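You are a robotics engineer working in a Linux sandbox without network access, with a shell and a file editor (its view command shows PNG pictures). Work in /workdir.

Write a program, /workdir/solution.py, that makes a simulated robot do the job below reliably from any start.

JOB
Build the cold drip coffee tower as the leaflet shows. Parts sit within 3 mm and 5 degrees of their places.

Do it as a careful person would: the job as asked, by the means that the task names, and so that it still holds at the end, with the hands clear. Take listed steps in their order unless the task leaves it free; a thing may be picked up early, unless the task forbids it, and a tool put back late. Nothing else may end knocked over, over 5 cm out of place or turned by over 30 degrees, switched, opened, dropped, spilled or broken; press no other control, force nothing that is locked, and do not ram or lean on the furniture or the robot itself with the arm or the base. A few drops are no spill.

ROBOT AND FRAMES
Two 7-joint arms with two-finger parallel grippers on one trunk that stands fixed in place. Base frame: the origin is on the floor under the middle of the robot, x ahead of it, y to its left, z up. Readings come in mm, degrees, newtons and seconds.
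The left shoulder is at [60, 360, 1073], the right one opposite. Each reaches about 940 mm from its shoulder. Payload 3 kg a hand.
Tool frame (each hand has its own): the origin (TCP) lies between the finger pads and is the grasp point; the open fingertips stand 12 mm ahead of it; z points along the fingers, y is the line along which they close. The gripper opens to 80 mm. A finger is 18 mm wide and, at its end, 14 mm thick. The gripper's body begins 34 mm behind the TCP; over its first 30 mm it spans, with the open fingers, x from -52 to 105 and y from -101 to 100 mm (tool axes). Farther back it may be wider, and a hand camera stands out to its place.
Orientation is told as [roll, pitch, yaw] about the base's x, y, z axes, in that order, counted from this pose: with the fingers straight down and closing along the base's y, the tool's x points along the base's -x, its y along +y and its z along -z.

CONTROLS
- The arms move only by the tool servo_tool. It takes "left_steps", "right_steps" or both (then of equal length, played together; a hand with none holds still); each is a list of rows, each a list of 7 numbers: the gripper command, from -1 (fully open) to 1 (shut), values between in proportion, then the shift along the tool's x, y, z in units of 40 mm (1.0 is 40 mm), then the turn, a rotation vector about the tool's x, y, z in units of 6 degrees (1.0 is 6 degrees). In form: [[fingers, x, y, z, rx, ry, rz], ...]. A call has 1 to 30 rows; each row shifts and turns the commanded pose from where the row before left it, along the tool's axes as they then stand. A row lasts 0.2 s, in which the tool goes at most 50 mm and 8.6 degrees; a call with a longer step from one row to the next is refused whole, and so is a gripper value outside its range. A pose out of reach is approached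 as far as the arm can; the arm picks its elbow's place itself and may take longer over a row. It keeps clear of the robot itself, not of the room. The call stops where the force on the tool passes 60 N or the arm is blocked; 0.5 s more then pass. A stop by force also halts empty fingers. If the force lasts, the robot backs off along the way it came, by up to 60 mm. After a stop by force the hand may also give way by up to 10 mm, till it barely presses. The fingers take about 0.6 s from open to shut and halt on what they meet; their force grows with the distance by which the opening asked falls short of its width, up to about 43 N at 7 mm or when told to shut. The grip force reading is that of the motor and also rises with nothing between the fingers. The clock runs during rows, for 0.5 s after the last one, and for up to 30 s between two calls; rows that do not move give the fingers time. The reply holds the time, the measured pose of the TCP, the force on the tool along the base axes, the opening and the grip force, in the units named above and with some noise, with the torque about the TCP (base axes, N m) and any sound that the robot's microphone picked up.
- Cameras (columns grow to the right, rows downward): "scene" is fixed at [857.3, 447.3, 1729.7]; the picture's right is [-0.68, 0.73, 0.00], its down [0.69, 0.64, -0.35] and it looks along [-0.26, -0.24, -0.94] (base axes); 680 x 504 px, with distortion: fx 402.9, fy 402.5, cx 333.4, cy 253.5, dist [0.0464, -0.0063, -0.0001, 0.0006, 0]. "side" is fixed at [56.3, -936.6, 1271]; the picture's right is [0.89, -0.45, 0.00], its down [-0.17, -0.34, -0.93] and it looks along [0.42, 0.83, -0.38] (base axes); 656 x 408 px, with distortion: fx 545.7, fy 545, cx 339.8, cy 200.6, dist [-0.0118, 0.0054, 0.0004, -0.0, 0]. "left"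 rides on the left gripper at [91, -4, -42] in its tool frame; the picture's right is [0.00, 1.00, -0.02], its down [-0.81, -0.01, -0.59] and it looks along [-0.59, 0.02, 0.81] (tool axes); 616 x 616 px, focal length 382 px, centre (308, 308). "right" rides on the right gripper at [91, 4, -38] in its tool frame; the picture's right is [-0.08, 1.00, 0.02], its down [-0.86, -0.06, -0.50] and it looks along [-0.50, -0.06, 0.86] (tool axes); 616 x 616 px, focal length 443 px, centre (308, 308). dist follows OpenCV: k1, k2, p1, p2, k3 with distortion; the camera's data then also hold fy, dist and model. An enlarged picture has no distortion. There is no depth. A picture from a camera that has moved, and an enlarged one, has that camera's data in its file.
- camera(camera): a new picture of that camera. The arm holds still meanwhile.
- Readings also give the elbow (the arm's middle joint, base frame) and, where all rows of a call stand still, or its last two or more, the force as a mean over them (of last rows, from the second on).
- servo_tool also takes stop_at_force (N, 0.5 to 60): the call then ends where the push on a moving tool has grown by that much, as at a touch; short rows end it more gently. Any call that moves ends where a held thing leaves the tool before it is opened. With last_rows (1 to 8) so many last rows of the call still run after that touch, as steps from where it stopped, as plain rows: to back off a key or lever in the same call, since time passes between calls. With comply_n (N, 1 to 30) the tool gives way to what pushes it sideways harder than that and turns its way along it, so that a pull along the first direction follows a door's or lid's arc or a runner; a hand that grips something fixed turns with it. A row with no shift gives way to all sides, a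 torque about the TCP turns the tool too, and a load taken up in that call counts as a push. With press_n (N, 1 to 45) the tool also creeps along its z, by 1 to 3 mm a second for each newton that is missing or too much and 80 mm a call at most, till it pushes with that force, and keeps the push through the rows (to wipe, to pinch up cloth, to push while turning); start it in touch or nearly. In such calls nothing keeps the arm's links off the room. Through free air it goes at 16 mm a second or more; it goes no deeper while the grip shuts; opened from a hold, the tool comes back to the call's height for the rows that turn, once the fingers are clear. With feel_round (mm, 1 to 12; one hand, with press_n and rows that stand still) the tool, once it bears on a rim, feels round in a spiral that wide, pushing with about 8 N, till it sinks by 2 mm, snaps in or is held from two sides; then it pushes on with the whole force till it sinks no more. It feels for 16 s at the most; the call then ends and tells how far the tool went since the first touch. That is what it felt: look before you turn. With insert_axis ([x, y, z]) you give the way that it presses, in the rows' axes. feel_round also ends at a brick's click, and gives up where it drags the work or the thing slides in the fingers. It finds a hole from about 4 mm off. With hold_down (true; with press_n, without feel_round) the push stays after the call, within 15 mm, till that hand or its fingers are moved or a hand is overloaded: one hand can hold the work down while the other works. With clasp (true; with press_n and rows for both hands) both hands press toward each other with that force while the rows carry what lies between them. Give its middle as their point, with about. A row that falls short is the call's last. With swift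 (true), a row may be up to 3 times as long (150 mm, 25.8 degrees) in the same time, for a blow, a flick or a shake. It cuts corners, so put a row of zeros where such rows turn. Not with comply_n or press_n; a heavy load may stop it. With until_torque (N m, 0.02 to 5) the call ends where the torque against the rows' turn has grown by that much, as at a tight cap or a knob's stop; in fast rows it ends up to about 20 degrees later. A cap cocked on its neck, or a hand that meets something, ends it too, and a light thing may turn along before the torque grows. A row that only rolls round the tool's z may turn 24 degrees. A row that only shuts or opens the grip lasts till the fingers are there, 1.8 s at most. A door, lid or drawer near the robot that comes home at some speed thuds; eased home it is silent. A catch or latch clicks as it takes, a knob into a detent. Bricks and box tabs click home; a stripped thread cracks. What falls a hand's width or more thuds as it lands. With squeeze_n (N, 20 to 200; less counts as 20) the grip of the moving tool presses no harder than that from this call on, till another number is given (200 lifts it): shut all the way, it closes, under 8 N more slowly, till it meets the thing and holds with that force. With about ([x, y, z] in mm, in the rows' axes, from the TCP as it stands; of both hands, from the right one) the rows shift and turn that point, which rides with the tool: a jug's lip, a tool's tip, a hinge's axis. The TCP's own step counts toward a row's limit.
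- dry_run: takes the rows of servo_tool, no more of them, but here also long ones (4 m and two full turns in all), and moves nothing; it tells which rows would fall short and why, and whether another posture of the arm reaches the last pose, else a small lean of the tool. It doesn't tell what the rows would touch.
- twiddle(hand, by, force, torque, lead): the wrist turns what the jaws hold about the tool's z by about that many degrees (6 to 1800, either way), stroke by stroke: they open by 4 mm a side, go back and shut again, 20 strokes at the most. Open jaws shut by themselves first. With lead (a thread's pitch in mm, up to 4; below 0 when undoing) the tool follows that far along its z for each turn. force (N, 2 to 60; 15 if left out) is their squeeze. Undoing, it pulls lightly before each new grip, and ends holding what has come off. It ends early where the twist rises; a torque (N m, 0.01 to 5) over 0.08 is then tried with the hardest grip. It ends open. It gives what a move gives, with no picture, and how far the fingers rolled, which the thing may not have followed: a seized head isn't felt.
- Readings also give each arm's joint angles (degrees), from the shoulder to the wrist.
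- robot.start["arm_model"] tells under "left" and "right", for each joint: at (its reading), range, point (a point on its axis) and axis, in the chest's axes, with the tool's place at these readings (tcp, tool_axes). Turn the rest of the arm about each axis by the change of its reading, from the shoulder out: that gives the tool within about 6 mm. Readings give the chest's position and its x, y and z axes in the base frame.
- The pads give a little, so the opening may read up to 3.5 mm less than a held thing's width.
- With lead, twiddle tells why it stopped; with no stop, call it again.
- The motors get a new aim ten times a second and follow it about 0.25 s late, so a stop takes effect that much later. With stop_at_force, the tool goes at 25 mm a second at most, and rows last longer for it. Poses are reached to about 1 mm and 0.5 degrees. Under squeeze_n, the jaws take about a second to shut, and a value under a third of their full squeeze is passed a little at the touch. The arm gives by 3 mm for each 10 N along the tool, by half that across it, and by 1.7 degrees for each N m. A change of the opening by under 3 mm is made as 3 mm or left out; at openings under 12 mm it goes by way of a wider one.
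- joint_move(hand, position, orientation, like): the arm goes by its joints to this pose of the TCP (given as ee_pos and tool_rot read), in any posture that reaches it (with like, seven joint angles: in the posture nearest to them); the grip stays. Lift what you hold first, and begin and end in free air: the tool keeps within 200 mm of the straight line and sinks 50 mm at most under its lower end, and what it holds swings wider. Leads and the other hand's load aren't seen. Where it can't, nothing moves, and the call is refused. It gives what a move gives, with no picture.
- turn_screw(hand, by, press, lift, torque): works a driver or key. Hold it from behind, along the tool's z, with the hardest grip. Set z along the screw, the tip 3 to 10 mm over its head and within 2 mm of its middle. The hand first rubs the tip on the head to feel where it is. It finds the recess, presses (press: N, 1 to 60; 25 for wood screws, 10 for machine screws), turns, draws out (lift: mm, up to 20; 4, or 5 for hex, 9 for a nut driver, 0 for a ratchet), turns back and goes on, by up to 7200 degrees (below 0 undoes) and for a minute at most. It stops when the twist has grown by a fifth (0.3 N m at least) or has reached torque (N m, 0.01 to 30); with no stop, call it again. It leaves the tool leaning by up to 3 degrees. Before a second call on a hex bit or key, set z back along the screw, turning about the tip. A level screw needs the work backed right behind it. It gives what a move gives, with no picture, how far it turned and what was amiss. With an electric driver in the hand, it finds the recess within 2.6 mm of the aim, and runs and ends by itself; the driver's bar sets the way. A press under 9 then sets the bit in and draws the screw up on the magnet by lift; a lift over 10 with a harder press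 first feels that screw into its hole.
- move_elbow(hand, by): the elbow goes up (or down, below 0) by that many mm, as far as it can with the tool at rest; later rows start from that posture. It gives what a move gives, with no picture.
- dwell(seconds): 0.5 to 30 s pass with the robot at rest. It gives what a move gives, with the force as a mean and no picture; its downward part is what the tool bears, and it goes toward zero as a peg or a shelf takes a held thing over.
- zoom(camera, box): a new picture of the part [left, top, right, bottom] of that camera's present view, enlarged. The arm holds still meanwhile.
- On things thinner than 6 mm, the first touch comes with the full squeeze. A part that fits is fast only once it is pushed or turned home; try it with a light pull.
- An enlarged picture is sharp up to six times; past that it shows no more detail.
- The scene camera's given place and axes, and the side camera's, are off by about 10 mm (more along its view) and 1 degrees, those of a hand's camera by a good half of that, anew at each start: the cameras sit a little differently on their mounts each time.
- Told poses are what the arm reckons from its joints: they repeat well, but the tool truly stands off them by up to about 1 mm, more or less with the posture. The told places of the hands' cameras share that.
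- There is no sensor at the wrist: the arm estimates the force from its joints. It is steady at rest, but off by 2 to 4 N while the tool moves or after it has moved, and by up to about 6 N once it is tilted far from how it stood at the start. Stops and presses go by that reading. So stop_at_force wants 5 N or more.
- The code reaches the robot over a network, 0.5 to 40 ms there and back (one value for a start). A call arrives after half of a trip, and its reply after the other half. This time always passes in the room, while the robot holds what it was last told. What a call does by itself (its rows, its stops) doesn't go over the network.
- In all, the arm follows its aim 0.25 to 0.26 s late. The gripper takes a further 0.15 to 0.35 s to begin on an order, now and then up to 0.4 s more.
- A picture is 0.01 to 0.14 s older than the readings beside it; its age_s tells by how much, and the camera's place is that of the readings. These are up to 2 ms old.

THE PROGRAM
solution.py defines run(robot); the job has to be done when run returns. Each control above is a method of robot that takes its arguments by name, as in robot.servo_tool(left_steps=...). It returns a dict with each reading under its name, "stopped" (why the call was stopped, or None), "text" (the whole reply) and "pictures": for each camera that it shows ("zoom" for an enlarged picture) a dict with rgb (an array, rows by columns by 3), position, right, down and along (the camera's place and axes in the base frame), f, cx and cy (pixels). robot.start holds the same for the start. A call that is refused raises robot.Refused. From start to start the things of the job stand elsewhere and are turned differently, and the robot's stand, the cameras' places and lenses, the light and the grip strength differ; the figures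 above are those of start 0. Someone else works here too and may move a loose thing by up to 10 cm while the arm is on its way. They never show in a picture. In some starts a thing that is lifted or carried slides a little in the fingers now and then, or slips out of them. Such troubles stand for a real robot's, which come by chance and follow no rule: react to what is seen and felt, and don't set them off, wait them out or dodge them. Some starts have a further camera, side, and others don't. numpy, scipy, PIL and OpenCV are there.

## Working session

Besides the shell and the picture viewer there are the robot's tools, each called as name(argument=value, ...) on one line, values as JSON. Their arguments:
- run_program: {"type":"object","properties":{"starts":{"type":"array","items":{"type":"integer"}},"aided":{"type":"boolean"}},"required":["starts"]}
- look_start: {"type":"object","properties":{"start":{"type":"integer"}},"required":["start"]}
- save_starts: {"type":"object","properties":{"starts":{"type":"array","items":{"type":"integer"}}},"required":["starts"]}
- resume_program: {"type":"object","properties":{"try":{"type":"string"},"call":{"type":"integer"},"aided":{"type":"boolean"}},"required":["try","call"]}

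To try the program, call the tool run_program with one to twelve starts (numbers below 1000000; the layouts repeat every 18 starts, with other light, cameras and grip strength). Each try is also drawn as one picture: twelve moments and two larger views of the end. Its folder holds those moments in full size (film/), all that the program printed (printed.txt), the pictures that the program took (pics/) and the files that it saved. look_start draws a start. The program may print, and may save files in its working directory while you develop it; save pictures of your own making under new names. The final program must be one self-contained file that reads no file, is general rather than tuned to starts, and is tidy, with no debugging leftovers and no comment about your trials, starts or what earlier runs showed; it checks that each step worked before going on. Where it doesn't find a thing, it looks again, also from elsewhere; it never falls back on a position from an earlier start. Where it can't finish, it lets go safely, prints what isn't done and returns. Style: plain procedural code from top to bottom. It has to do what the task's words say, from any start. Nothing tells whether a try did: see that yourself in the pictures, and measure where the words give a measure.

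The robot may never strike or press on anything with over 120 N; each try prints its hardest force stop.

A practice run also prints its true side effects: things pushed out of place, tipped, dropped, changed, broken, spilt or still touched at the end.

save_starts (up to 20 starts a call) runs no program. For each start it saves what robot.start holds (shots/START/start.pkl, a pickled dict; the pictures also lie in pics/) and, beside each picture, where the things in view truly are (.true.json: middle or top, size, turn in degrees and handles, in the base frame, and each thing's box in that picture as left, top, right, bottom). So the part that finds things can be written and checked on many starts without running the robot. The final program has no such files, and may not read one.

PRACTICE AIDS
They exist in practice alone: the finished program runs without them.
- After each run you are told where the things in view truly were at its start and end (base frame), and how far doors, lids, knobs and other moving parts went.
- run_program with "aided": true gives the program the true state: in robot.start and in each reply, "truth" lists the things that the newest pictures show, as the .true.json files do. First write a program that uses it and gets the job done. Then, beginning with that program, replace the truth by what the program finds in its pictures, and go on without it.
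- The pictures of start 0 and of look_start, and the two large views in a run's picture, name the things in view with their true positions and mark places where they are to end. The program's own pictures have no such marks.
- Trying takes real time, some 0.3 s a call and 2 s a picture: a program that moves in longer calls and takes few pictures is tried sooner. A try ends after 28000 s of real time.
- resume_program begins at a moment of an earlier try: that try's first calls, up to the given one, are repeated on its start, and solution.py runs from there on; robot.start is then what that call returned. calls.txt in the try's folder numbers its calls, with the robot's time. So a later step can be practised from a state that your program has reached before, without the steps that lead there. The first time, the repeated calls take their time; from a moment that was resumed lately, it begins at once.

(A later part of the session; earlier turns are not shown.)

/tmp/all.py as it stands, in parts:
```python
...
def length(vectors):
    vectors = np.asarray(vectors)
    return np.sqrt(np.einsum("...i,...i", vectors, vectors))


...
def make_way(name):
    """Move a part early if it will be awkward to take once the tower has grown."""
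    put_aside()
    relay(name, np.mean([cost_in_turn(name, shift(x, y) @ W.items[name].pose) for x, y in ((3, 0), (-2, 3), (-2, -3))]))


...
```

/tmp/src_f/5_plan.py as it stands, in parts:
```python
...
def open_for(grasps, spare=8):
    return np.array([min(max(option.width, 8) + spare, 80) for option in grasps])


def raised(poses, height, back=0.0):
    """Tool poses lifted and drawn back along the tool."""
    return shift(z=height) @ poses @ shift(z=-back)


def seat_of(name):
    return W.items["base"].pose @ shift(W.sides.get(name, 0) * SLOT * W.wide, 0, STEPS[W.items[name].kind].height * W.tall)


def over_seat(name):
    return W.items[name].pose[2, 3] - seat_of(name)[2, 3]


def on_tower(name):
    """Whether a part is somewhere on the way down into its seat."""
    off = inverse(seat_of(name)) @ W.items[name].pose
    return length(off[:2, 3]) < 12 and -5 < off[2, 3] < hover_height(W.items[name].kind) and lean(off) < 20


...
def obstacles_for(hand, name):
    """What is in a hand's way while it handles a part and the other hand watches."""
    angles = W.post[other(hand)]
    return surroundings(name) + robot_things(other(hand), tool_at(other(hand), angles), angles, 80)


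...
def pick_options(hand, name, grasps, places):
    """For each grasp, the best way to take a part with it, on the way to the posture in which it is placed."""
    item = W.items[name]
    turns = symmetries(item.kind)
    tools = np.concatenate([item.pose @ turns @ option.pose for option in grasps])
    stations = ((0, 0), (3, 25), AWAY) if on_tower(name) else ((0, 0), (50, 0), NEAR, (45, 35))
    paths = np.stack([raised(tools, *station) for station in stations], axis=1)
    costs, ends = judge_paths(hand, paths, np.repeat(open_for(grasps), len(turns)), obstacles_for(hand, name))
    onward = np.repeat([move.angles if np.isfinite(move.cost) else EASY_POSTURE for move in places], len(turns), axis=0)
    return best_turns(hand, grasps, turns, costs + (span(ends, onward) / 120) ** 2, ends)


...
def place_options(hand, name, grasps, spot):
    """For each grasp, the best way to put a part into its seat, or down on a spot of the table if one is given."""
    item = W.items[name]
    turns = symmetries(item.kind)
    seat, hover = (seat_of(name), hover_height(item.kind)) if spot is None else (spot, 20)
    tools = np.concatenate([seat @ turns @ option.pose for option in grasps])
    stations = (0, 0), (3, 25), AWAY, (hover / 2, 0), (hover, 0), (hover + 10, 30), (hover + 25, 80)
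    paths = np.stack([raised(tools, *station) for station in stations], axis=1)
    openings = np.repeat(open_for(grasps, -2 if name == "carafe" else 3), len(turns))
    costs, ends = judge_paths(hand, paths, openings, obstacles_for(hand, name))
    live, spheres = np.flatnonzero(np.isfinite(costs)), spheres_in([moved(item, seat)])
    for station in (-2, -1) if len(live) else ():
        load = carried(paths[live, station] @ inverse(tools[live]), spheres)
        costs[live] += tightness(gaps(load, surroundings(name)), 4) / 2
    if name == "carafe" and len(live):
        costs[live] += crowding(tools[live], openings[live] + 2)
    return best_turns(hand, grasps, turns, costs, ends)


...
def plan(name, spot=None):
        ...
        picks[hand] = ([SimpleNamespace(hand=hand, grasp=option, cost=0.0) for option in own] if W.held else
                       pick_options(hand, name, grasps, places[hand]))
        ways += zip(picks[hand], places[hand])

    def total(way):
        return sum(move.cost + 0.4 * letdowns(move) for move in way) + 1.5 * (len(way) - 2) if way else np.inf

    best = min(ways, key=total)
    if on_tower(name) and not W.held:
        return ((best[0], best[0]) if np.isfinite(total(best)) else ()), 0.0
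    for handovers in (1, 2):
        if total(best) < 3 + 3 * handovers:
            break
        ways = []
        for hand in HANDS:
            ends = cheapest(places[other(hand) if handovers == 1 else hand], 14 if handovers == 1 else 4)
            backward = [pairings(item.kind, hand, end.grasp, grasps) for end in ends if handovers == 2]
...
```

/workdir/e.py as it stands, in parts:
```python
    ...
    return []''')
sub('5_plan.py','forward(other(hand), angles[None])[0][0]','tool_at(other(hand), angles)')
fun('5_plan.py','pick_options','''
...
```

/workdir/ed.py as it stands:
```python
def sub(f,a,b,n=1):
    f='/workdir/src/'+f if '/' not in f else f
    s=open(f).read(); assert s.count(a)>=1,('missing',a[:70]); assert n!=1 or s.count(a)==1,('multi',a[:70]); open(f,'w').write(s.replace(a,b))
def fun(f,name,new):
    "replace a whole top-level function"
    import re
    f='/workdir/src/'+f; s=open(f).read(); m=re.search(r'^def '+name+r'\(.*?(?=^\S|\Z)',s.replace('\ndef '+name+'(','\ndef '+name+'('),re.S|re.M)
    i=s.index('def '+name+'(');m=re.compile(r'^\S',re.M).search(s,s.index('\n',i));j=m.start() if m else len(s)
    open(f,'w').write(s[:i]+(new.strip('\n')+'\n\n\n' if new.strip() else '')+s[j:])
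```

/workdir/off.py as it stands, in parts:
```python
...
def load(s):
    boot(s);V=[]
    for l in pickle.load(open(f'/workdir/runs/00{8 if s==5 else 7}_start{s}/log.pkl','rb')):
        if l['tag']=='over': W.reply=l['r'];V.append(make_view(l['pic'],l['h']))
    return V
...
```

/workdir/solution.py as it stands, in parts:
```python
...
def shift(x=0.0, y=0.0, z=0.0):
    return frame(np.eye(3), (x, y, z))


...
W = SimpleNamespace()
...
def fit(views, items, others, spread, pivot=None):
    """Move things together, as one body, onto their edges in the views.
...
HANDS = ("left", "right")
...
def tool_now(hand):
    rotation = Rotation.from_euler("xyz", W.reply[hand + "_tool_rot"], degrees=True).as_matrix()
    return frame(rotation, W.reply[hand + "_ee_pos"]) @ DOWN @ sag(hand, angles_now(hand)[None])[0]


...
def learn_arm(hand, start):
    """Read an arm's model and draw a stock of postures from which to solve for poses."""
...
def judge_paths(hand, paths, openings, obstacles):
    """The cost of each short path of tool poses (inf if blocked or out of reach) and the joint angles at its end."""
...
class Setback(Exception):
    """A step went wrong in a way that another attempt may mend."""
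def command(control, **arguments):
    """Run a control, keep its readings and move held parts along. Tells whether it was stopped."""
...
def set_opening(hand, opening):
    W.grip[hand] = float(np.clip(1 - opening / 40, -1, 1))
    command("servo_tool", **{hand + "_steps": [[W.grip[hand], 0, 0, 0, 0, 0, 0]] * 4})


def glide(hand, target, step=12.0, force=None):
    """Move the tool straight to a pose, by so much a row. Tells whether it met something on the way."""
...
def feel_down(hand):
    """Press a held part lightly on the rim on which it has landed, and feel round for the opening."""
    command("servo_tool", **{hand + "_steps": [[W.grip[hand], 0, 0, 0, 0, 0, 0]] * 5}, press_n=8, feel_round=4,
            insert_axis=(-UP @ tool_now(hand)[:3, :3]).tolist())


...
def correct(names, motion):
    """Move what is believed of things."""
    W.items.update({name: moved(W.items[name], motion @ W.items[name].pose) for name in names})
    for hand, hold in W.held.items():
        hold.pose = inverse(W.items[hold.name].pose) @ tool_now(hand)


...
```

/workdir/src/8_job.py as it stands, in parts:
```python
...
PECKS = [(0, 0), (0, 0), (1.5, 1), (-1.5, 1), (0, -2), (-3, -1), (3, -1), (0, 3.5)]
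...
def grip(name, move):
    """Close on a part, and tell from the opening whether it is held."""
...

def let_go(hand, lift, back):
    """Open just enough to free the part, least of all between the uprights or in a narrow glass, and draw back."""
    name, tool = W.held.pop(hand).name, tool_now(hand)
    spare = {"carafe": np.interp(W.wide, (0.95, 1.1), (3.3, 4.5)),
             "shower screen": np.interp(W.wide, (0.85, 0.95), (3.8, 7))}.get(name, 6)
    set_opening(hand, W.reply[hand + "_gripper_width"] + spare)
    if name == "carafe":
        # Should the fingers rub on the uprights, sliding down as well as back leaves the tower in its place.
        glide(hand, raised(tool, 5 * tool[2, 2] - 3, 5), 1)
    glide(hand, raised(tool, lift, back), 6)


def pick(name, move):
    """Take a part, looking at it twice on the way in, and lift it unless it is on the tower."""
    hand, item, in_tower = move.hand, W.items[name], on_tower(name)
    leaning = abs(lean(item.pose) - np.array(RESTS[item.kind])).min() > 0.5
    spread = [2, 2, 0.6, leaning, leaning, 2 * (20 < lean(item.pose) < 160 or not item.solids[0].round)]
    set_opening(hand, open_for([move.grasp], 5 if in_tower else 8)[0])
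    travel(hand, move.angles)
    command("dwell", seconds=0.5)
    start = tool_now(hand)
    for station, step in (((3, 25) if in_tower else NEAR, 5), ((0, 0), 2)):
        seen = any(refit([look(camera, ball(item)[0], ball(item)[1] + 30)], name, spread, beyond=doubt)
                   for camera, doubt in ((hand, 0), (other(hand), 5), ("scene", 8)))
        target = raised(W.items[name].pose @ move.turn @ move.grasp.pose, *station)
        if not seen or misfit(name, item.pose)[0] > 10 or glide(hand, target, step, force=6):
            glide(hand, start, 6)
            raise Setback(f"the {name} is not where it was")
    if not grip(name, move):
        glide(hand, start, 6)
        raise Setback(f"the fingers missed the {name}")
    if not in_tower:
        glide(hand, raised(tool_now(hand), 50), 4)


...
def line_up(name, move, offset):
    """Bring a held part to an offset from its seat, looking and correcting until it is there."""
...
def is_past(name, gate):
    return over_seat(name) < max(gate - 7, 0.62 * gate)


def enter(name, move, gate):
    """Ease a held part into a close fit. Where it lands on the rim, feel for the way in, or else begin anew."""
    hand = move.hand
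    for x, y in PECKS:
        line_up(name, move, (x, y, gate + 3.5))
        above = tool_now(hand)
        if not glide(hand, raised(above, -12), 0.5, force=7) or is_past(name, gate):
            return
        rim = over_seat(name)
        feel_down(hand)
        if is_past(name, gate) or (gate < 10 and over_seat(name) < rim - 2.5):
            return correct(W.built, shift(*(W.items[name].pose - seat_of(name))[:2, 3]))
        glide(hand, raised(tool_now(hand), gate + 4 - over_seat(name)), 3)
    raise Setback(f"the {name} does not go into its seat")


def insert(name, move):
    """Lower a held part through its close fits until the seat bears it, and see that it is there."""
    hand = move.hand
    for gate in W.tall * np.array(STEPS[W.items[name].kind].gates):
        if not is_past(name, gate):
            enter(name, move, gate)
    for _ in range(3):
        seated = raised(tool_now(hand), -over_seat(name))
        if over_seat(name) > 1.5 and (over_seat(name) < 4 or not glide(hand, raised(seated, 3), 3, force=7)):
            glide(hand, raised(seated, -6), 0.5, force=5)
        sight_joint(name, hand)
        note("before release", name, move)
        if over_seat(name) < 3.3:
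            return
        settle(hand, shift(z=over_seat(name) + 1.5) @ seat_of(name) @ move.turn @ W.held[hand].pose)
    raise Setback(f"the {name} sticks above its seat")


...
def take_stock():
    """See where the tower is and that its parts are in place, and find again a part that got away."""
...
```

View /workdir/v/f.png

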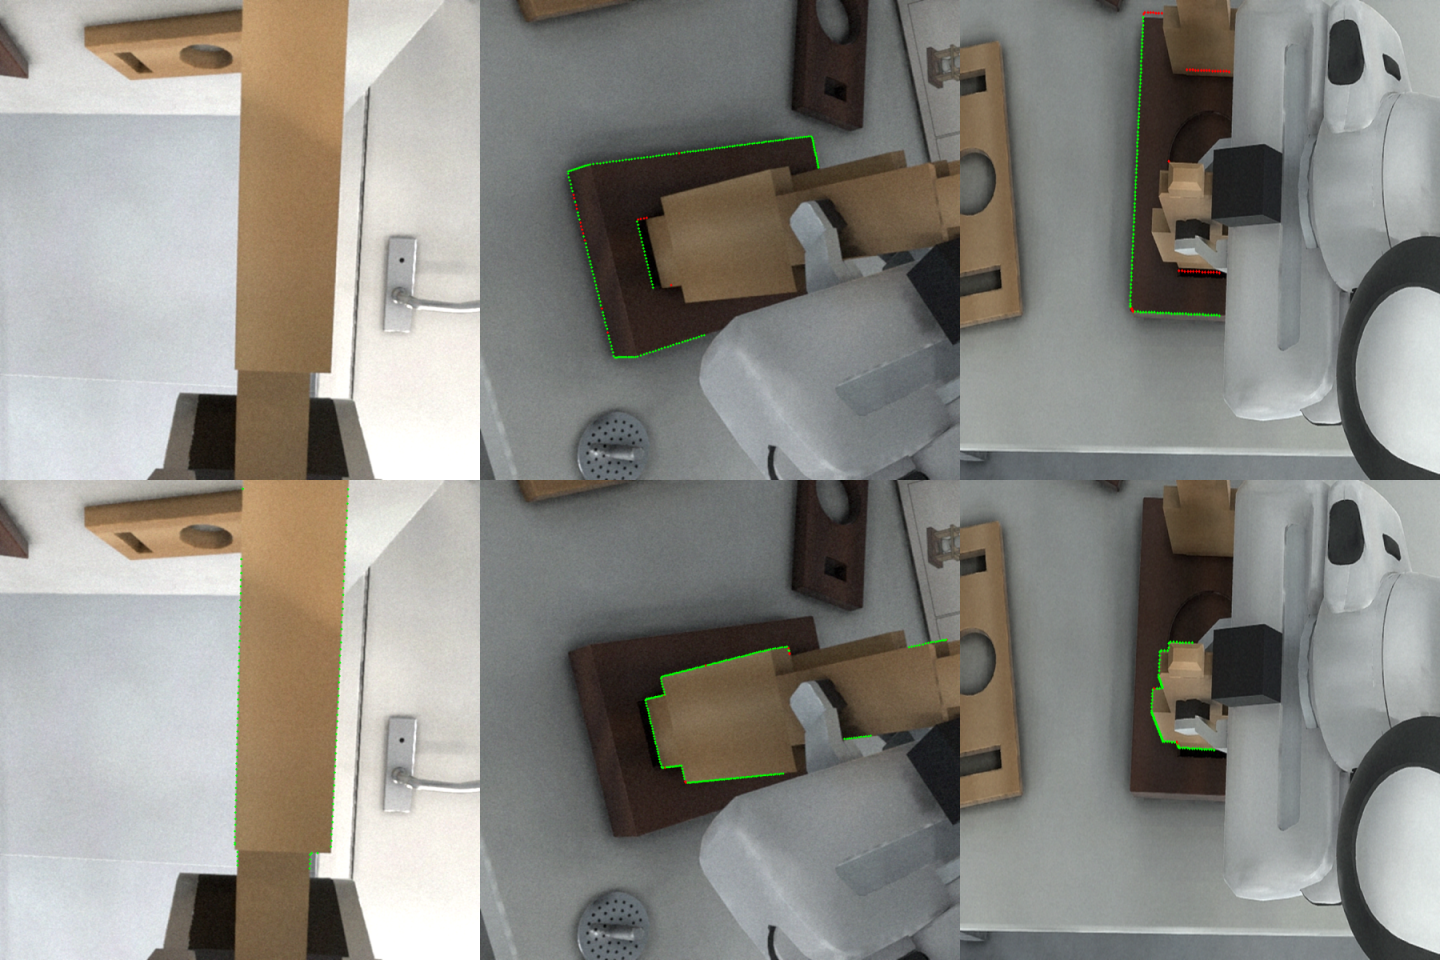

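```bash
cd /workdir && cat src/2_vision.py | sed -n 60,212p; python3 - <<'E'
import glob,re
for d in sorted(glob.glob('runs/02[5789]_start*')):
    n=0;rows=[]
    for l in open(d+'/dev.txt'):
        if l.startswith('PLACE'):
            if len(rows)>1: print(d[5:],*rows,sep='\n    ')
            rows=[]
        elif 'before release' in l: rows.append(l.strip()[15:].replace("'",'').replace('array','')[:130])
    if len(rows)>1: print(d[5:],*rows,sep='\n    ')
E
```

```text
def sample(image, pixels):
    pixels = np.clip(pixels, -1, 4000).astype(np.float32)
    return cv2.remap(image, pixels[..., 0], pixels[..., 1], cv2.INTER_LINEAR, borderMode=cv2.BORDER_REPLICATE)


def features(view):
    """How each pixel differs from the table's colour."""
    if not hasattr(view, "features"):
        view.features = (view.rgb / W.white[view.camera] - 1).astype(np.float32) @ FEATURES.T
    return view.features


def expected_edges(view, items, others):
    """The points on the things where the view should show an edge: place, pixel, normal and colour step.

    Pale wood that stands up from the table may be in deep shade, so it has darker steps as well.
    """
    eye, points, ways, stuffs = view.pose[:3, 3], [], [], []
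    for item in items:
        spacing = max(0.8, 4 * length(ball(item)[0] - eye) / view.f)
        for solid in item.solids:
            local, way = outline(solid, (eye - item.pose[:3, 3]) @ item.pose[:3, :3], spacing)
            points.append(apply(item.pose, local))
            ways.append(way @ item.pose[:3, :3].T)
            stuffs += [str(solid.stuff)] * len(local)
    keep = in_picture(view, project(view, np.vstack(points)), 5)
    points, ways, stuffs = np.vstack(points)[keep], np.vstack(ways)[keep], np.array(stuffs)[keep]
    pixels = project(view, points)
    normals = unit(project(view, points + 0.1 * ways) - pixels)[:, ::-1] * (1, -1)
    beside = np.vstack([pixels + offset * normals for offset in (-2.5, -0.25, 0.25, 2.5)])
    depth, colour = render([*items, *others, *view.blinds], eye, rays_through(view, beside))
    depth, colour = depth.reshape(4, -1), (colour @ FEATURES.T).reshape(4, -1, 3)
    step = colour[2] - colour[1]
    alone = length(colour[1] - colour[0]) + length(colour[3] - colour[2]) < 0.5 * length(step)
    keep = alone & (length(step) > 0.03) & (np.maximum(depth[1], depth[2]) > length(points - eye) - 1)
    shade = np.where((depth[1] < depth[2])[:, None], colour[1], -colour[2])
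    shade *= ((stuffs == "pale") & (points[:, 2] > W.table + 22))[:, None]
    return SimpleNamespace(points=points[keep], pixels=pixels[keep], normals=normals[keep],
                           steps=np.array([(step + share * shade)[keep] for share in (0, 0.55, 0.8)]),
                           shiny=np.isin(stuffs[keep], ("steel", "sieve")))


def edge_strengths(view, edges, reach):
    """For each edge point and each pixel offset along its normal, the share of its colour step seen there."""
    offsets = np.arange(-reach, reach + 1)[None, :, None]
    across = edges.pixels[:, None] + offsets * edges.normals[:, None]
    along = edges.normals[:, None, ::-1] * (1, -1)
    profile = sum(sample(features(view), across + k * along) for k in (-1.5, 0, 1.5)) / 3
    slope = 4.0 * ndimage.gaussian_filter1d(profile, 1.1, axis=1, order=1)
    size = length(edges.steps)[..., None]
    seen = np.einsum("nlc,knc->knl", slope, edges.steps) / size
    strength = (seen * np.abs(seen) / np.maximum(size, 0.12)).max(axis=0) / (length(slope) + 1e-6)
    strength[edges.shiny] = abs(slope[edges.shiny, :, 0]) / 0.09
    return np.maximum(strength, 0) * in_picture(view, across, 1)


def measure_edges(views, items, others, pivot, spread):
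    """Edge strengths in all views, with how far each edge moves for each of the fit's unknowns."""
    found = []
    for view in views:
        edges = expected_edges(view, items, others)
        if len(edges.points):
            seen = apply(inverse(view.pose), edges.points)
            pull = np.c_[edges.normals, -(edges.normals * seen[:, :2]).sum(axis=1) / seen[:, 2]]
            pull = (pull * view.f / seen[:, 2:]) @ view.pose[:3, :3].T
            arms, local = apply(inverse(pivot), edges.points), pull @ pivot[:3, :3]
            stretch = apply(inverse(items[0].pose), edges.points) * (pull @ items[0].pose[:3, :3])
            slopes = np.c_[local, np.radians(np.cross(arms, local)), stretch[:, :2].sum(axis=1), stretch[:, 2]]
            found.append((view, edges, slopes))
    if not found:
        return None
    slopes = np.vstack([entry[2] for entry in found])
    reach = int(np.clip(np.percentile(2.5 * length(slopes * spread) + length(slopes[:, :3]), 90), 6, 140))
    weights = np.concatenate([np.clip(length(edges.steps[0]) / 0.25, 0.3, 1) for _, edges, _ in found])
    return np.vstack([edge_strengths(view, edges, reach) for view, edges, _ in found]), slopes, weights


def search_edges(strength, slopes, weights, spread):
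    """The change of the unknowns that lays most edge points on edges, by a narrowing random search."""
    pick = W.random.permutation(len(slopes))[:400]
    score, slopes = (np.minimum(strength[pick], 0.6) * weights[pick, None]).astype(np.float32), slopes[pick]
    reach, rows = score.shape[1] // 2, np.arange(len(pick))
    best, scatter = np.zeros((1, len(spread))), 1.0
    for _ in range(8):
        blur = 0.15 * scatter * np.median(length(slopes * spread))
        soft = ndimage.gaussian_filter1d(ndimage.maximum_filter1d(score, 1 + 2 * int(blur), axis=1), blur + 0.5, axis=1)
        tries = best[W.random.integers(len(best), size=900)] + scatter * W.random.normal(size=(900, len(spread)))
        tries = np.vstack([best, tries * (spread > 1e-6)])
        columns = np.clip(np.rint((tries * spread) @ slopes.T).astype(int) + reach, 0, 2 * reach)
        merit = soft[rows, columns].mean(axis=1) * (1 - 0.01 * (tries ** 2).sum(axis=1))
        best, scatter = tries[np.argsort(-merit)[:20]], 0.6 * scatter
    return best[0] * spread


def edge_offsets(strength):
    """The offset of the nearest clear edge from each edge point, and whether there is one."""
    reach, rows = strength.shape[1] // 2, np.arange(len(strength))
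    inner = strength[:, 1:-1]
    peaks = inner * (inner >= strength[:, :-2]) * (inner > strength[:, 2:])
    column = np.argmax(peaks / (1 + (np.arange(1 - reach, reach) / 3.0) ** 2), axis=1)
    before, top, after = (strength[rows, column + k] for k in range(3))
    fine = np.clip(0.5 * (after - before) / np.maximum(2 * top - before - after, 1e-6), -1, 1)
    return column + 1 - reach + fine, peaks[rows, column] > 0.22


def motion_of(change, pivot):
    return pivot @ shift(*change[:3]) @ turn(*change[3:6]) @ inverse(pivot)


def fit(views, items, others, spread, pivot=None):
    """Move things together, as one body, onto their edges in the views.

    spread is how far they may be off: shifts and turns in the pivot's axes and, if given, changes of the two
    scales. Returns the fitted things, the change, the share of their edges that was seen, and the normal
    equations that these edges set for the change.
    """
    spread = np.r_[spread, np.zeros(8 - len(spread))] + 1e-9
    pivot = shift(*ball(items[0])[0]) if pivot is None else pivot
    result = SimpleNamespace(items=items, share=0.0, count=0, change=np.zeros(8))
    for searched in (1.0, 0.2, 0.0, 0.0):
        measured = measure_edges(views, result.items, others, pivot, searched * spread)
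        if measured is None:
            return SimpleNamespace(items=items, share=0.0, count=0, change=np.zeros(8))
        strength, slopes, weights = measured
        if searched:
            result.change += search_edges(strength, slopes, weights, searched * spread)
        else:
            offsets, clear = edge_offsets(strength)
            noise = np.hypot(0.5, 0.25 * length(slopes[:, :3]))
            slopes, wanted = slopes / noise[:, None], (offsets + slopes @ result.change) / noise
            for _ in range(6):
                misses = wanted - slopes @ result.change
                trust = 0.2 * weights * clear / (1 + misses ** 2 / 2) ** 2
                result.normal, result.pull = slopes.T @ (trust[:, None] * slopes), slopes.T @ (trust * wanted)
                result.change = np.linalg.solve(result.normal + np.diag(spread ** -2.0), result.pull)
            result.share, result.count = np.average(clear & (abs(misses) < 2.2), weights=weights), len(weights)
        result.items = [thing([scaled(solid, *(1 + result.change[6:])) for solid in item.solids],
                              motion_of(result.change, pivot) @ item.pose, item.kind) for item in items]
    return result


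def best_fit(views, items, others, spread, pivot=None):
    """A fit within the usual spread or, where that leaves edges unseen, a clearly better one from farther off."""
    best = fit(views, items, others, spread, pivot)
    for widening in (3, 7):
        if best.share < 0.6:
            far = fit(views, items, others, np.where(np.array(spread) > 1.5, widening, 1) * spread, pivot)
            far = fit(views, far.items, others, spread, pivot)
            best = far if far.share > best.share + 0.1 and far.count > 0.6 * best.count else best
    return best


028_start78
    second upright off [-2.3  2.2  4.5] ang 1.0 (TRUE err, ([ 0.4, -0.4,  4.4]), tilt, 1, foot 6.7)
    second upright off [-3.2  0.8  5.2] ang 0.3 (TRUE err, ([ 0.5, -0.5,  6.1]), tilt, 0, foot 6.7)
    second upright off [-2.   0.3  2.9] ang 0.4 (TRUE err, ([ 1.3, -0.8,  5.2]), tilt, 0, foot 6.7)
029_start114
    second upright off [-4.3  0.1  6.1] ang 0.2 (TRUE err, ([-0.4,  0.7,  2.9]), tilt, 0, foot 6.7)
    second upright off [-5.2  0.3  7.6] ang 0.2 (TRUE err, ([0.2, 0.7, 4.7]), tilt, 0, foot 6.7)
    second upright off [-4.8  0.4  6.8] ang 0.2 (TRUE err, ([-0.5,  0.5,  4.7]), tilt, 0, foot 6.7)
029_start114
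    second upright off [-4.8 -0.2  6.2] ang 0.3 (TRUE err, ([-0.4, -0.1,  3. ]), tilt, 0, foot 6.7)
    second upright off [-5.4  0.4  7.6] ang 0.9 (TRUE err, ([-0.5,  0.4,  4.4]), tilt, 0, foot 6.7)
    second upright off [-2.   0.2  3.2] ang 0.9 (TRUE err, ([-0.2,  0.3,  2.7]), tilt, 0, foot 6.7)
```

```bash
cd /workdir && cat mkx.py ed.py build.sh; grep -v "swing\|fit#" runs/029_start111/dev.txt | sed -n '/PLACE carafe/,$p' | head -32 | cut -c1-200; grep -n . runs/029_start111/calls.txt | sed -n '1,3p'; ls runs/029_start111 runs/029_start111/film
```

```text
"python3 mkx.py RUN_startN src/x_file.py : build a resume experiment with START = that try's start readings"
import sys,pickle,glob
L=pickle.load(open(f'runs/{sys.argv[1]}/dev.pkl','rb'))
open('solution.py','w').write(''.join(open(f).read() for f in sorted(glob.glob('src/[0-9]_*.py')))+'\nSTART = '+repr({k:L['start'][k] for k in ('arm_model','chest axes','chest position')})+'\n'+open(sys.argv[2]).read())
def sub(f,a,b,n=1):
    f='/workdir/src/'+f if '/' not in f else f
    s=open(f).read(); assert s.count(a)>=1,('missing',a[:70]); assert n!=1 or s.count(a)==1,('multi',a[:70]); open(f,'w').write(s.replace(a,b))
def fun(f,name,new):
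    "replace a whole top-level function"
    import re
    f='/workdir/src/'+f; s=open(f).read(); m=re.search(r'^def '+name+r'\(.*?(?=^\S|\Z)',s.replace('\ndef '+name+'(','\ndef '+name+'('),re.S|re.M)
    i=s.index('def '+name+'(');m=re.compile(r'^\S',re.M).search(s,s.index('\n',i));j=m.start() if m else len(s)
    open(f,'w').write(s[:i]+(new.strip('\n')+'\n\n\n' if new.strip() else '')+s[j:])
#!/bin/bash
cd /workdir; cat src/[0-9]_*.py > solution.py; [ "$1" = final ] || cat src/dev.py >> solution.py; python3 -c "import solution" && wc -l solution.py
PLACE carafe r[5,0,86 t75 ^ w51]3.3 t 286.1 state 7 call 181
   joint [-0.3 76.6 56.9] -> [-1.1 80.6 56.5] lean 2.0
   glide r 295.5 line_up [ 77.4  -5.3 -47.5] left [-0.3 -1.3  0. ] 0.2 dF [ 0.  -0.4 -1.3] w 50.0 
   joint [ 1.5 -0.   9.1] -> [1.3 1.4 9.3] lean 0.8
   glide r 306.1 enter [  0.   0. -12.] left [ 0.4 -0.  -2.1] 0.4 dF [0.4 0.4 6.3] w 50.0 
   joint [ 0.4  0.3 -0.7] -> [ 0.8  0.  -0.8] lean 0.0
  before release carafe off [ 0.8  0.  -0.8] ang 0.0 ('TRUE err', array([ 0.9, -0.5,  0.8]), 'tilt', 0, 'foot 23.3')
   opening r 54.2 54.0
   glide r 310.9 let_go [-4.9  0.3 -3. ] left [-0.5  0.7  2.3] 0.2 dF [0.9 0.7 2.2] w 54.4 
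   glide r 314.2 let_go [-73.5   6.5  32.3] left [0.2 0.6 1. ] 0.1 dF [ 0.1 -0.3 -1.3] w 54.0 
   joint [ 0.8  0.  -0.8] -> [ 0.1 10.6  4.8] lean 10.0
  after release carafe off [-0.1  2.2  4.1] ang 10.0 ('TRUE err', array([ 0.7, -0.2,  1.9]), 'tilt', 9, 'foot 20.6')
Setback: the carafe sits askew
   opening l 80.0 79.9
   opening r 80.0 79.9
   check base 0.83 516 
   check upright 0.97 509 
   check upright 0.96 473 
   LIKELIEST#0 carafe ['s69', 'r70'] sh 0.74 n 252 [797.5 -34.2 831.9] lean 11 ([796.0, -35.0, 831.0], 9)
   LIKELIEST#1 carafe ['s69', 'r70', 'r71'] sh 0.62 n 411 [796.3 -36.2 833.8] lean 10 ([796.0, -35.0, 831.0], 9)
Setback: no free way was found for the carafe
   opening l 80.0 79.9
   opening r 80.0 79.9
   check base 0.82 512 
   check upright 0.97 508 
   check upright 0.96 477 
   LIKELIEST#2 carafe ['s75', 'r76'] sh 0.79 n 264 [797.4 -34.9 832.2] lean 11 ([796.0, -35.0, 831.0], 9)
   LIKELIEST#3 carafe ['s75', 'r76', 'r77'] sh 0.72 n 382 [796.2 -36.2 834.7] lean 10 ([796.0, -35.0, 831.0], 9)
Setback: no free way was found for the carafe
   opening l 80.0 79.9
   opening r 80.0 79.9
   check base 0.83 520 
1:1 2.4 s joint_move
2:2 4.1 s servo_tool
3:3 6.0 s joint_move
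runs/029_start111:
calls.txt
dev.pkl
dev.txt
film
film.png
pics
printed.txt
solution.py

runs/029_start111/film:
00_0s.png
01_23s.png
02_42s.png
03_114s.png
04_148s.png
05_185s.png
06_220s.png
07_278s.png
08_356s.png
09_451s.png
10_534s.png
11_648s.png
```

```bash
cd /workdir && cat src/x_feel.py; grep -n "31[0-9]\.[0-9] s\|32[0-9]\.[0-9] s" runs/029_start111/calls.txt; python3 - <<'E'
import pickle
L=pickle.load(open('/workdir/runs/029_start111/dev.pkl','rb'))
print(L['end'].keys(), L['room'].keys(), len(pickle.dumps(L['end'])), {k:len(pickle.dumps(v)) for k,v in L['room'].items()})
E
```

```text
import numpy as np
from scipy.spatial.transform import Rotation as R
np.set_printoptions(suppress=True, precision=1, legacy='1.25')
def run(robot):
    h='left'; S={'r':robot.start}
    def pose():
        r=S['r']; return R.from_euler('xyz',r[h+'_tool_rot'],degrees=True).as_matrix()@np.diag([-1,1,-1.]),np.array(r[h+'_ee_pos'])
    S['r']=robot.dwell(seconds=0.5)
    R0,p0=pose()
    def go(p,step=3,**k):
        Rn,pn=pose();w=(p-pn)@Rn;n=min(int(np.linalg.norm(w)/step)+1,30)
        sp=R.from_matrix(Rn.T@R0).as_rotvec(degrees=True)
        S['r']=robot.servo_tool(**{h+'_steps':[[1,*(w/n/40).tolist(),*(sp/n/6).tolist()]]*n},**k)
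    def txt(): return ' '.join(l for l in S['r']['text'].split('\n') if not l.startswith(('left_','right_','chest','clock')))[:330]
    for o in [(0,0),(1.5,1.5),(-1.5,1.5),(2.5,0),(0,-2.5),(-2,-1)]:
        go(p0+[*o,0]); go(p0+[*o,0]); t=S['r']['clock']
        S['r']=robot.servo_tool(**{h+'_steps':[[1,0,0,0,0,0,0]]*5},press_n=8,feel_round=4,insert_axis=(np.array([0,0,-1.])@pose()[0]).tolist())
        print(o,pose()[1]-p0,R.from_matrix(pose()[0]@R0.T).as_rotvec(degrees=True),'t %.1f'%(S['r']['clock']-t),S['r'][h+'_ft_force'],txt())
        p=pose()[1];p[2]=p0[2];go(p)
203:203 310.9 s servo_tool
204:204 314.2 s servo_tool
205:205 314.2 s zoom
206:206 314.2 s zoom
207:207 314.2 s zoom
208:208 317.4 s servo_tool
209:209 318.8 s joint_move
210:210 320.2 s joint_move
211:211 322.0 s joint_move
212:212 323.8 s joint_move
213:213 325.6 s joint_move
214:214 327.3 s servo_tool
215:215 327.3 s zoom
216:216 327.3 s zoom
217:217 327.3 s zoom
218:218 328.1 s zoom
219:219 329.6 s joint_move
dict_keys(['random', 'told_mount', 'post', 'post_aim', 'items', 'sides', 'held', 'tried', 'built', 'at_hand', 'grip', 'trim', 'scene', 'table', 'white', 'wide', 'tall', 'fixtures', 'reply']) dict_keys(['inward', 'to_doubt', 'to_clutter', 'lens']) 18673 {'inward': 197762, 'to_doubt': 197762, 'to_clutter': 197762, 'lens': 4109690}
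```

```bash
cd /workdir && rm -rf /tmp/src_g && cp -r src /tmp/src_g
cat > mkr.py <<'E'
"python3 mkr.py RUN_startN [state#]: dev build that restores that try's state and goes on with take_stock + build"
import sys,pickle,glob,zlib,base64
L=pickle.load(open(f'runs/{sys.argv[1]}/dev.pkl','rb'))
S=dict(L['states'][int(sys.argv[2])][3] if len(sys.argv)>2 else L['end']); S.pop('reply')
S.update({k:v.astype('float16') for k,v in L['room'].items() if k!='lens'})
S['lens']={c:{**p,'rgb':p['rgb']*0} for c,p in L['room']['lens'].items()}
blob=base64.b64encode(zlib.compress(pickle.dumps((S,L['start'])))).decode()
src=''.join(open(f).read() for f in sorted(glob.glob('src/[0-9]_*.py')))+f'''
def survey():
    import pickle,zlib,base64
    S,start=pickle.loads(zlib.decompress(base64.b64decode("{blob}")))
    vars(W).update(S)
    for k in ('inward','to_doubt','to_clutter'): setattr(W,k,getattr(W,k).astype(float))
    W.arms={{}};W.tried=[]
    W.reply=start
    for h in HANDS: learn_arm(h,start)
    command("dwell",seconds=0.5)
    for h in HANDS: W.grip[h]=1.0 if h in W.held else 1-min(W.reply[h+'_gripper_width'],80)/40
    take_stock()
    return []
def begin(robot): W.robot=robot
'''+open('src/dev.py').read()+''.join('\n'+a for a in sys.argv[3:])
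open('solution.py','w').write(src);print(len(src))
E
python3 - <<'E'
from ed import *
fun('8_job.py','let_go','''
def let_go(hand, lift, back):
    """Open just enough to free the part, least of all between the uprights or in a narrow glass, and draw back."""
    name, tool = W.held.pop(hand).name, tool_now(hand)
    spare = {"carafe": np.interp(W.wide, (0.95, 1.1), (3.3, 4.5)),
             "shower screen": np.interp(W.wide, (0.85, 0.95), (3.8, 7))}.get(name, 6)
    set_opening(hand, W.reply[hand + "_gripper_width"] + spare)
    glide(hand, raised(tool, lift, back), 6)
''')
sub('8_job.py','open_for([move.grasp], 5 if in_tower else 8)[0]','open_for([move.grasp], spare_in_seat(name) + 3.5 if in_tower else 8)[0]')
fun('8_job.py','enter','''
def enter(name, move, gate):
    """Ease a held part into a close fit. Where it lands on the rim, feel for the way in, or else begin anew."""
    hand, rim = move.hand, gate
    for x, y in PECKS:
        line_up(name, move, (x, y, max(rim, gate) + 3.5))
        down = over_seat(name) - gate + 8.5
        if not glide(hand, raised(tool_now(hand), -down), 0.5, force=7) or is_past(name, gate):
            return
        rim = over_seat(name)
        feel_down(hand)
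        if is_past(name, gate) or (gate < 10 and over_seat(name) < rim - 2.5):
            return correct(W.built, shift(*(W.items[name].pose - seat_of(name))[:2, 3]))
        glide(hand, raised(tool_now(hand), max(rim, gate) + 4 - over_seat(name)), 3)
    raise Setback(f"the {name} does not go into its seat")
''')
sub('8_job.py','if over_seat(name) < 3.3:','if over_seat(name) < np.clip(0.5 * gate, 3.3, 9):')
sub('5_plan.py','''def raised(poses''','''def spare_in_seat(name):
    """How much wider than a part the fingers are reckoned with at its seat. The uprights yield a little."""
    return -2 if name == "carafe" else 3


def raised(poses''')
sub('5_plan.py','open_for(grasps, -2 if name == "carafe" else 3)','open_for(grasps, spare_in_seat(name))')
sub('5_plan.py','''    costs, ends = judge_paths(hand, paths, np.repeat(open_for(grasps), len(turns)), obstacles_for(hand, name))
    onward''','''    openings = np.repeat(open_for(grasps, spare_in_seat(name) if on_tower(name) else 8), len(turns))
    costs, ends = judge_paths(hand, paths, openings, obstacles_for(hand, name))
    onward''')
E
python3 mkr.py 029_start111
```

```text
219030
```

resume_program(try="029_start111", call=207, aided=true)

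```text
start 111: the program ran to its end; ended at 1189 s after 559 calls; force stops 0; side effects: none; picture: runs/030_start111/film.png
truly, at the start (base frame, mm): tower base middle [799.0, -36.0, 769.0], turned -95.0 degrees; tower upright middle [616.0, 67.0, 759.0], turned -95.0 degrees; tower upright middle [812.0, 342.0, 759.0], turned -36.0 degrees; pale shelf middle [771.0, 227.0, 761.0], turned -1.0 degrees; dark shelf middle [809.0, 125.0, 761.0], turned 12.0 degrees; glass carafe middle [659.0, -108.0, 801.0], turned 80.0 degrees; grounds glass middle [605.0, -267.0, 788.0], turned -149.0 degrees; shower screen middle [704.0, -339.0, 769.0], turned 76.0 degrees; water tank middle [684.0, -198.0, 802.0], turned -170.0 degrees; drip valve middle [810.0, -192.0, 829.0], turned 164.0 degrees; tank lid middle [873.0, -365.0, 764.0], turned -42.0 degrees; knock rod middle [641.0, -617.0, 811.0], turned -113.0 degrees; valve holder middle [810.0, -192.0, 769.0], turned -93.0 degrees; knock box middle [849.0, -556.0, 844.0], turned -65.0 degrees; door lever middle [403.0, 582.0, 1100.0], turned to -0.0 degrees (shut 0.0, open 40.0)
truly, at the end (base frame, mm): tower base middle [799.0, -35.0, 769.0], turned -95.0 degrees; tower upright middle [804.0, 26.0, 890.0], turned -95.0 degrees; tower upright middle [794.0, -97.0, 890.0], turned 85.0 degrees; pale shelf middle [799.0, -35.0, 897.0], turned -95.0 degrees; dark shelf middle [800.0, -35.0, 1005.0], turned 85.0 degrees; glass carafe middle [799.0, -36.0, 828.0], turned 150.0 degrees; grounds glass middle [799.0, -35.0, 926.0], turned -122.0 degrees; shower screen middle [800.0, -34.0, 954.0], turned 177.0 degrees; water tank middle [800.0, -34.0, 1048.0], turned 169.0 degrees; drip valve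 middle [801.0, -34.0, 1062.0], turned 160.0 degrees; tank lid middle [800.0, -34.0, 1100.0], turned -2.0 degrees; door lever middle [403.0, 582.0, 1100.0], turned to -0.0 degrees (shut 0.0, open 40.0)
truly, parts that move: door lever turns from 0 (shut) to 40 (open) degrees: -0 at the start, -0 to -0 on the way, -0 at the end; door turns from 0 (shut) to 100 (open) degrees: 0 at the start, 0 to 0 on the way, 0 at the end
['Setback: there is no free route', 'LAY_DOWN carafe r[9,0,84 t90 ^ w51]1.4 t 463.4 state 4 call 54', 'Setback: the carafe slipped out of the fingers', 'Setback: the grounds glass sits askew', 'The tower is built.']
```

```bash
cd /workdir && grep -v "swing\|fit#\|check\|opening" runs/030_start111/dev.txt | sed -n '1,/PICK shower/p' | cut -c1-170
```

```text
   LIKELIEST#0 carafe ['s3', 'r4'] sh 0.78 n 339 [797.6 -34.8 832.4] lean 11 ([796.0, -35.0, 831.0], 9)
   LIKELIEST#1 carafe ['s3', 'r4', 'r5'] sh 0.75 n 353 [797.5 -34.8 832.5] lean 11 ([796.0, -35.0, 831.0], 9)
SURVEY table 753.6 wide 1.061 tall 1.113 {'base': [799.0, -36.0], 'first up': [794.0, -97.0], 'second u': [804.0, 25.0], 'pale she': [771.0, 227.0], 'dark she': [810.0, 1
PICK carafe r[8,0,83 t90 ^ w51]3.9 t 347.6 state 0 call 24
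   glide r 376.6 pick [ 51.4  -4.8 -17.4] left [ 0.1  0.3 -0.2] 0.3 dF [-0.6  1.5 -0.2] w 52.9 
   glide r 379.8 pick [23.3 -1.5 -7.8] left [-0.2  0.7 -0.2] 0.3 dF [-0.1  0.4 -0.9] w 52.9 
   grip carafe 51.6 49.7 45.8 True
LAY_DOWN carafe r[8,0,83 t90 ^ w51]3.9 t 381.6 state 1 call 35
   ! servo_tool 401.4 the right wrist leant on something, up to 28 N stopped in row 10 (right hand): the arm was blocked (hand on something outside); the commanded pose i
   glide r 401.4 lay_down [-81.  -96.7 -26.7] left [ -8.4 -88.6  -4.4] 76.1 dF [ 1.1  0.2 -0.3] w 49.7 HIT
   glide r 402.9 lay_down [ 0.  0. 50.] left [0.5 0.4 0.6] 0.6 dF [ 0.2 -1.5  1.2] w 49.7 
Setback: there is no room to put the carafe down
LAY_DOWN carafe r[9,0,84 t90 ^ w51]1.4 t 404.2 state 2 call 48
Setback: there is no free route
LAY_DOWN carafe r[9,0,84 t90 ^ w51]1.4 t 433.8 state 3 call 51
Setback: there is no free route
LAY_DOWN carafe r[9,0,84 t90 ^ w51]1.4 t 463.4 state 4 call 54
   glide r 507.2 lay_down [ 67.  -42.6 -14.6] left [-1.1  0.6 -0.4] 0.2 dF [-1.   0.8  0. ] w 49.3 
   glide r 509.5 lay_down [ -1.1   0.6 -24.4] left [ 0.5 -0.5  0.2] 0.4 dF [-0.4 -0.7  1. ] w 49.3 
   glide r 513.2 lay_down [  0.5  -0.5 -11.8] left [ 0.5 -0.6 -6.9] 0.3 dF [ 0.  -0.3  0.7] w 49.3 HIT
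   glide r 517.4 let_go [-42.1  26.9  25. ] left [-0.3  1.  -0. ] 0.0 dF [ 2.3  0.3 -0.7] w 53.3 
PICK carafe r[5,0,86 t75 ^ w51]0.8 t 517.4 state 5 call 76
   glide r 538.9 pick [ 20.9 -11.8 -34.4] left [0.2 0.1 0.2] 0.2 dF [0.8 0.3 1.1] w 59.0 
   glide r 541.7 pick [  6.6  -4.5 -19.7] left [-0.5  0.6 -0.6] 0.4 dF [-0.6 -0.2 -1.2] w 59.0 
   grip carafe 51.6 49.7 45.4 True
   glide r 546.7 pick [ 0.  0. 50.] left [-0.5  0.1  0.8] 0.0 dF [ 0.  -0.2  0.3] w 49.7 
PLACE carafe r[5,0,86 t75 ^ w51]3.3 t 546.7 state 6 call 85
   ! joint_move 548.2 stopped (right hand): the held thing left the tool; the commanded pose is now the measured one
Setback: the carafe slipped out of the fingers
   LIKELIEST#2 carafe ['s25', 'r26'] sh 0.68 n 388 [ 677.6 -127.7  785. ] lean 90 ([674.0, -125.0, 784.0], 91)
   LIKELIEST#3 carafe ['s25', 'r26', 'r27'] sh 0.67 n 591 [ 677.1 -126.8  784.1] lean 90 ([674.0, -125.0, 784.0], 91)
PICK carafe r[2,0,14 t120 ^ w63]1.0 t 581.6 state 7 call 110
   glide r 602.8 pick [  8.2 -11.4 -50.1] left [-0.1 -1.  -0.3] 0.2 dF [ 1.   0.9 -0.2] w 72.0 
   glide r 606.0 pick [  2.5  -4.6 -24.8] left [ 0.2 -0.  -0.2] 0.2 dF [-1.8 -1.1 -0.7] w 72.0 
   grip carafe 63.7 63.0 46.3 True
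   glide r 610.9 pick [ 0.  0. 50.] left [0.  0.4 0.7] 0.0 dF [ 0.8  1.  -0.7] w 63.0 
HAND_OVER carafe l[3,0,83 t90 ^ w51]1.9 t 610.9 state 8 call 122
   glide l 631.1 hand_over [  0.7 -24.    2.3] left [ 0.2 -0.2 -0.2] 0.1 dF [ 1.7  1.  -0.7] w 64.1 
   glide l 634.0 hand_over [  1.1 -35.    2.9] left [ 0.2 -0.4 -0. ] 0.1 dF [-0.1 -1.2  0.9] w 64.1 
   grip carafe 51.6 50.4 46.6 True
   glide r 640.3 let_go [-14.3 -49.8  30.2] left [ 0.6 -0.  -0.1] 0.0 dF [-0.2  1.2  0.1] w 67.0 
PLACE carafe l[3,0,83 t90 ^ w51]3.5 t 646.8 state 9 call 147
   joint [-1.3 80.3 36.6] -> [-0.3 78.3 34.2] lean 1.2
   glide l 663.8 line_up [ 79.8  -5.7 -25. ] left [ 0.7 -1.1 -0. ] 0.2 dF [-1.2 -0.6  0.3] w 50.4 
   joint [1.  0.5 9.1] -> [1.  0.7 9.1] lean 0.1
   glide l 675.3 enter [  0.    0.  -12.9] left [-0.4 -0.8 -3.1] 0.1 dF [-0.5  2.3  2.8] w 50.4 HIT
   joint [-0.2 -0.   0.2] -> [-0.3  0.4  0.1] lean 0.4
  before release carafe off [-0.1  0.1  0.1] ang 0.4 ('TRUE err', array([ 1.1, -0.1,  0.7]), 'tilt', 1, 'foot 23.3')
   glide l 681.3 let_go [-79.7   6.6  11.4] left [-0.3  0.5  0.1] 0.0 dF [-0.3 -0.7 -2.2] w 54.4 
   joint [-0.3  0.4  0.1] -> [-0.4  0.8  1.2] lean 1.1
  after release carafe off [-0.2 -0.1  1.2] ang 1.1 ('TRUE err', array([ 0.7, -0.1,  1.2]), 'tilt', 1, 'foot 23.3')
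PICK pale shelf l[-72,0,13 t0 - w63]1.0 t 681.3 state 10 call 176
   glide l 694.9 pick [  0.1   0.4 -54.8] left [-0.3  0.3  0.4] 0.3 dF [2.1 0.5 0.6] w 71.3 
   glide l 698.1 pick [ -0.6   0.3 -25.6] left [-0.5  0.4  0.3] 0.3 dF [-0.7 -1.8  1.4] w 71.3 
   grip pale shelf 63.7 63.0 46.7 True
   glide l 703.0 pick [ 0.  0. 50.] left [ 1.  -0.2  0.8] 0.1 dF [ 0.8 -0.4 -1.8] w 63.0 
HAND_OVER pale shelf r[-35,25,7 t90 - w15]1.3 t 703.0 state 11 call 187
   glide r 720.4 hand_over [ 14.7  -9.4 -19.1] left [0.1 0.3 0.3] 0.4 dF [ 0.1 -1.2 -0.9] w 28.1 
   glide r 723.3 hand_over [ 24.4  -7.3 -23.7] left [ 0.1  0.2 -0.2] 0.3 dF [-0.8  1.8  0.2] w 28.1 
   grip pale shelf 15.6 15.5 45.8 True
   glide l 729.4 let_go [23.6 54.8  6.2] left [ 0.1 -1.2 -0.5] 0.1 dF [-0.8  0.5 -0.2] w 69.1 
PLACE pale shelf r[-35,25,7 t90 - w15]2.6 t 735.2 state 12 call 211
   joint [  0.3  80.1 160.8] -> [ -0.8  78.8 159.9] lean 0.2
   glide r 745.9 line_up [ 78.6  -5.9 -27.1] left [ 0.4  0.9 -0. ] 0.3 dF [ 0.5 -0.6 -0.4] w 15.5 
   joint [ -0.9   0.3 133.1] -> [ -0.6   0.3 132.9] lean 0.2
   glide r 756.3 enter [  0.    0.  -12.1] left [-0.4 -0.2  0.1] 0.1 dF [ 0.   1.6 -0.1] w 15.5 
   joint [  0.2   0.2 120.9] -> [  0.3   0.2 120.6] lean 0.2
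   glide r 757.9 line_up [-0.  -0.2 -9.8] left [-0.1  0.  -0.2] 0.3 dF [ 0.3  0.  -0.2] w 15.5 
   joint [  0.1   0.1 111. ] -> [  0.1   0.2 111.1] lean 0.3
   glide r 768.1 enter [  0.    0.  -11.9] left [-0.4  0.4 -0.3] 0.0 dF [-0.1  0.2  0.1] w 15.5 
   glide r 775.8 insert [  0.    0.  -96.1] left [ 0.2  0.4 -0.2] 0.1 dF [ 0.   0.1 -1. ] w 15.5 
   glide r 778.8 insert [ 0.2  0.4 -9.2] left [-0.1  0.3 -5.5] 0.1 dF [-0.1 -0.2  1.8] w 15.5 HIT
   joint [ 0.4 -0.2 -0.6] -> [ 0.4 -0.1 -0.2] lean 0.4
  before release pale shelf off [ 0.4 -0.  -0.2] ang 0.5 ('TRUE err', array([-0.2, -0. ,  0.8]), 'tilt', 0, 'foot 121.8')
   glide r 784.6 let_go [-79.8   5.7   9.8] left [ 0.1 -0.3  0.5] 0.0 dF [-1.  -0.1  0.3] w 21.6 
   joint [ 0.4 -0.1 -0.2] -> [ 0.3 -0.1 -0. ] lean 0.2
  after release pale shelf off [ 0.3 -0.1 -0. ] ang 0.3 ('TRUE err', array([-0.5, -0. ,  0.4]), 'tilt', 0, 'foot 121.8')
PICK grounds glass r[2,0,58 t75 ^ w57]1.2 t 784.6 state 13 call 254
   glide r 794.7 pick [ 26.1 -13.3 -34.4] left [ 0.3  0.1 -0. ] 0.3 dF [ 0.  -1.1  0.7] w 65.2 
   glide r 797.5 pick [  7.  -4. -20.] left [-0.3  0.5  0.9] 0.2 dF [-0.1 -0.7 -0.7] w 65.2 
   grip grounds glass 57.3 56.9 45.9 True
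   glide r 802.1 pick [ 0.  0. 50.] left [ 0.3  0.  -0.2] 0.0 dF [-0.7  0.5 -2.8] w 56.9 
PLACE grounds glass r[2,0,58 t75 ^ w57]4.1 t 802.1 state 14 call 264
   joint [-0.2 76.9 65.1] -> [-0.1 77.  65.7] lean 0.2
   glide r 810.6 line_up [ 76.6  -5.9 -48.9] left [ 0.1  0.5 -0.7] 0.3 dF [-0.4  1.1  0.2] w 56.9 
   joint [-0.4 -0.2 17.6] -> [-0.1 -0.  17.5] lean 0.3
   glide r 821.3 enter [  0.    0.  -12.5] left [1.2 0.3 0.6] 0.1 dF [0.3 0.4 0.5] w 56.9 
   glide r 822.0 insert [ 0.   0.  -1.2] left [-0.1  0.1  0.2] 0.1 dF [ 0.  -0.2  0. ] w 56.9 
   glide r 825.5 insert [-0.1  0.1 -8.8] left [ 0.1  0.6 -5.4] 0.4 dF [ 0.5 -0.6  1.1] w 56.9 HIT
   joint [ 0.4  0.5 -0.6] -> [ 0.7  0.1 -0.3] lean 0.4
  before release grounds glass off [ 0.4  0.1 -0.3] ang 0.4 ('TRUE err', array([0.3, 0.4, 0.5]), 'tilt', 0, 'foot 124.5')
   glide r 830.9 let_go [-77.1   5.3  30.6] left [ 0.5 -1.3  0.2] 0.1 dF [-0.2 -0.1  0. ] w 62.6 
   joint [ 0.7  0.1 -0.3] -> [-0.   2.   3.5] lean 0.6
  after release grounds glass off [-0.   2.3  3.5] ang 0.6 ('TRUE err', array([-0.7,  0.3,  2.3]), 'tilt', 0, 'foot 124.5')
Setback: the grounds glass sits askew
   LIKELIEST#4 grounds glass ['s87', 'r88'] sh 0.59 n 427 [797.  -34.1 926.3] lean 1 ([798.0, -35.0, 926.0], 0)
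   LIKELIEST#5 grounds glass ['s87', 'r88', 'r89'] sh 0.57 n 628 [797.9 -35.  926.7] lean 1 ([798.0, -35.0, 926.0], 0)
PICK shower screen r[0,0,35 t15 v w7]1.9 t 869.4 state 15 call 318
```

```bash
cd /workdir && python3 - <<'E'
from ed import *
sub('5_plan.py','if on_tower(name) and not W.held:','if on_tower(name) and not W.held and spot is None:')
sub('5_plan.py','length(off[:2, 3]) < 12 and','length(off[:2, 3]) < 16 and')
E
python3 - <<'E'
import re
s=open('/workdir/mkr.py').read().replace("if len(sys.argv)>2 else","if len(sys.argv)>2 and sys.argv[2]!='end' else").replace("def begin(robot): W.robot=robot","def begin(robot): W.robot=robot\ndef make_way(name): pass")
open('/workdir/mkr.py','w').write(s)
E
python3 mkr.py 029_start111 end "def still_to_do(): return [n for n in ORDER[:3] if n not in W.built]"
```

```text
219141
```

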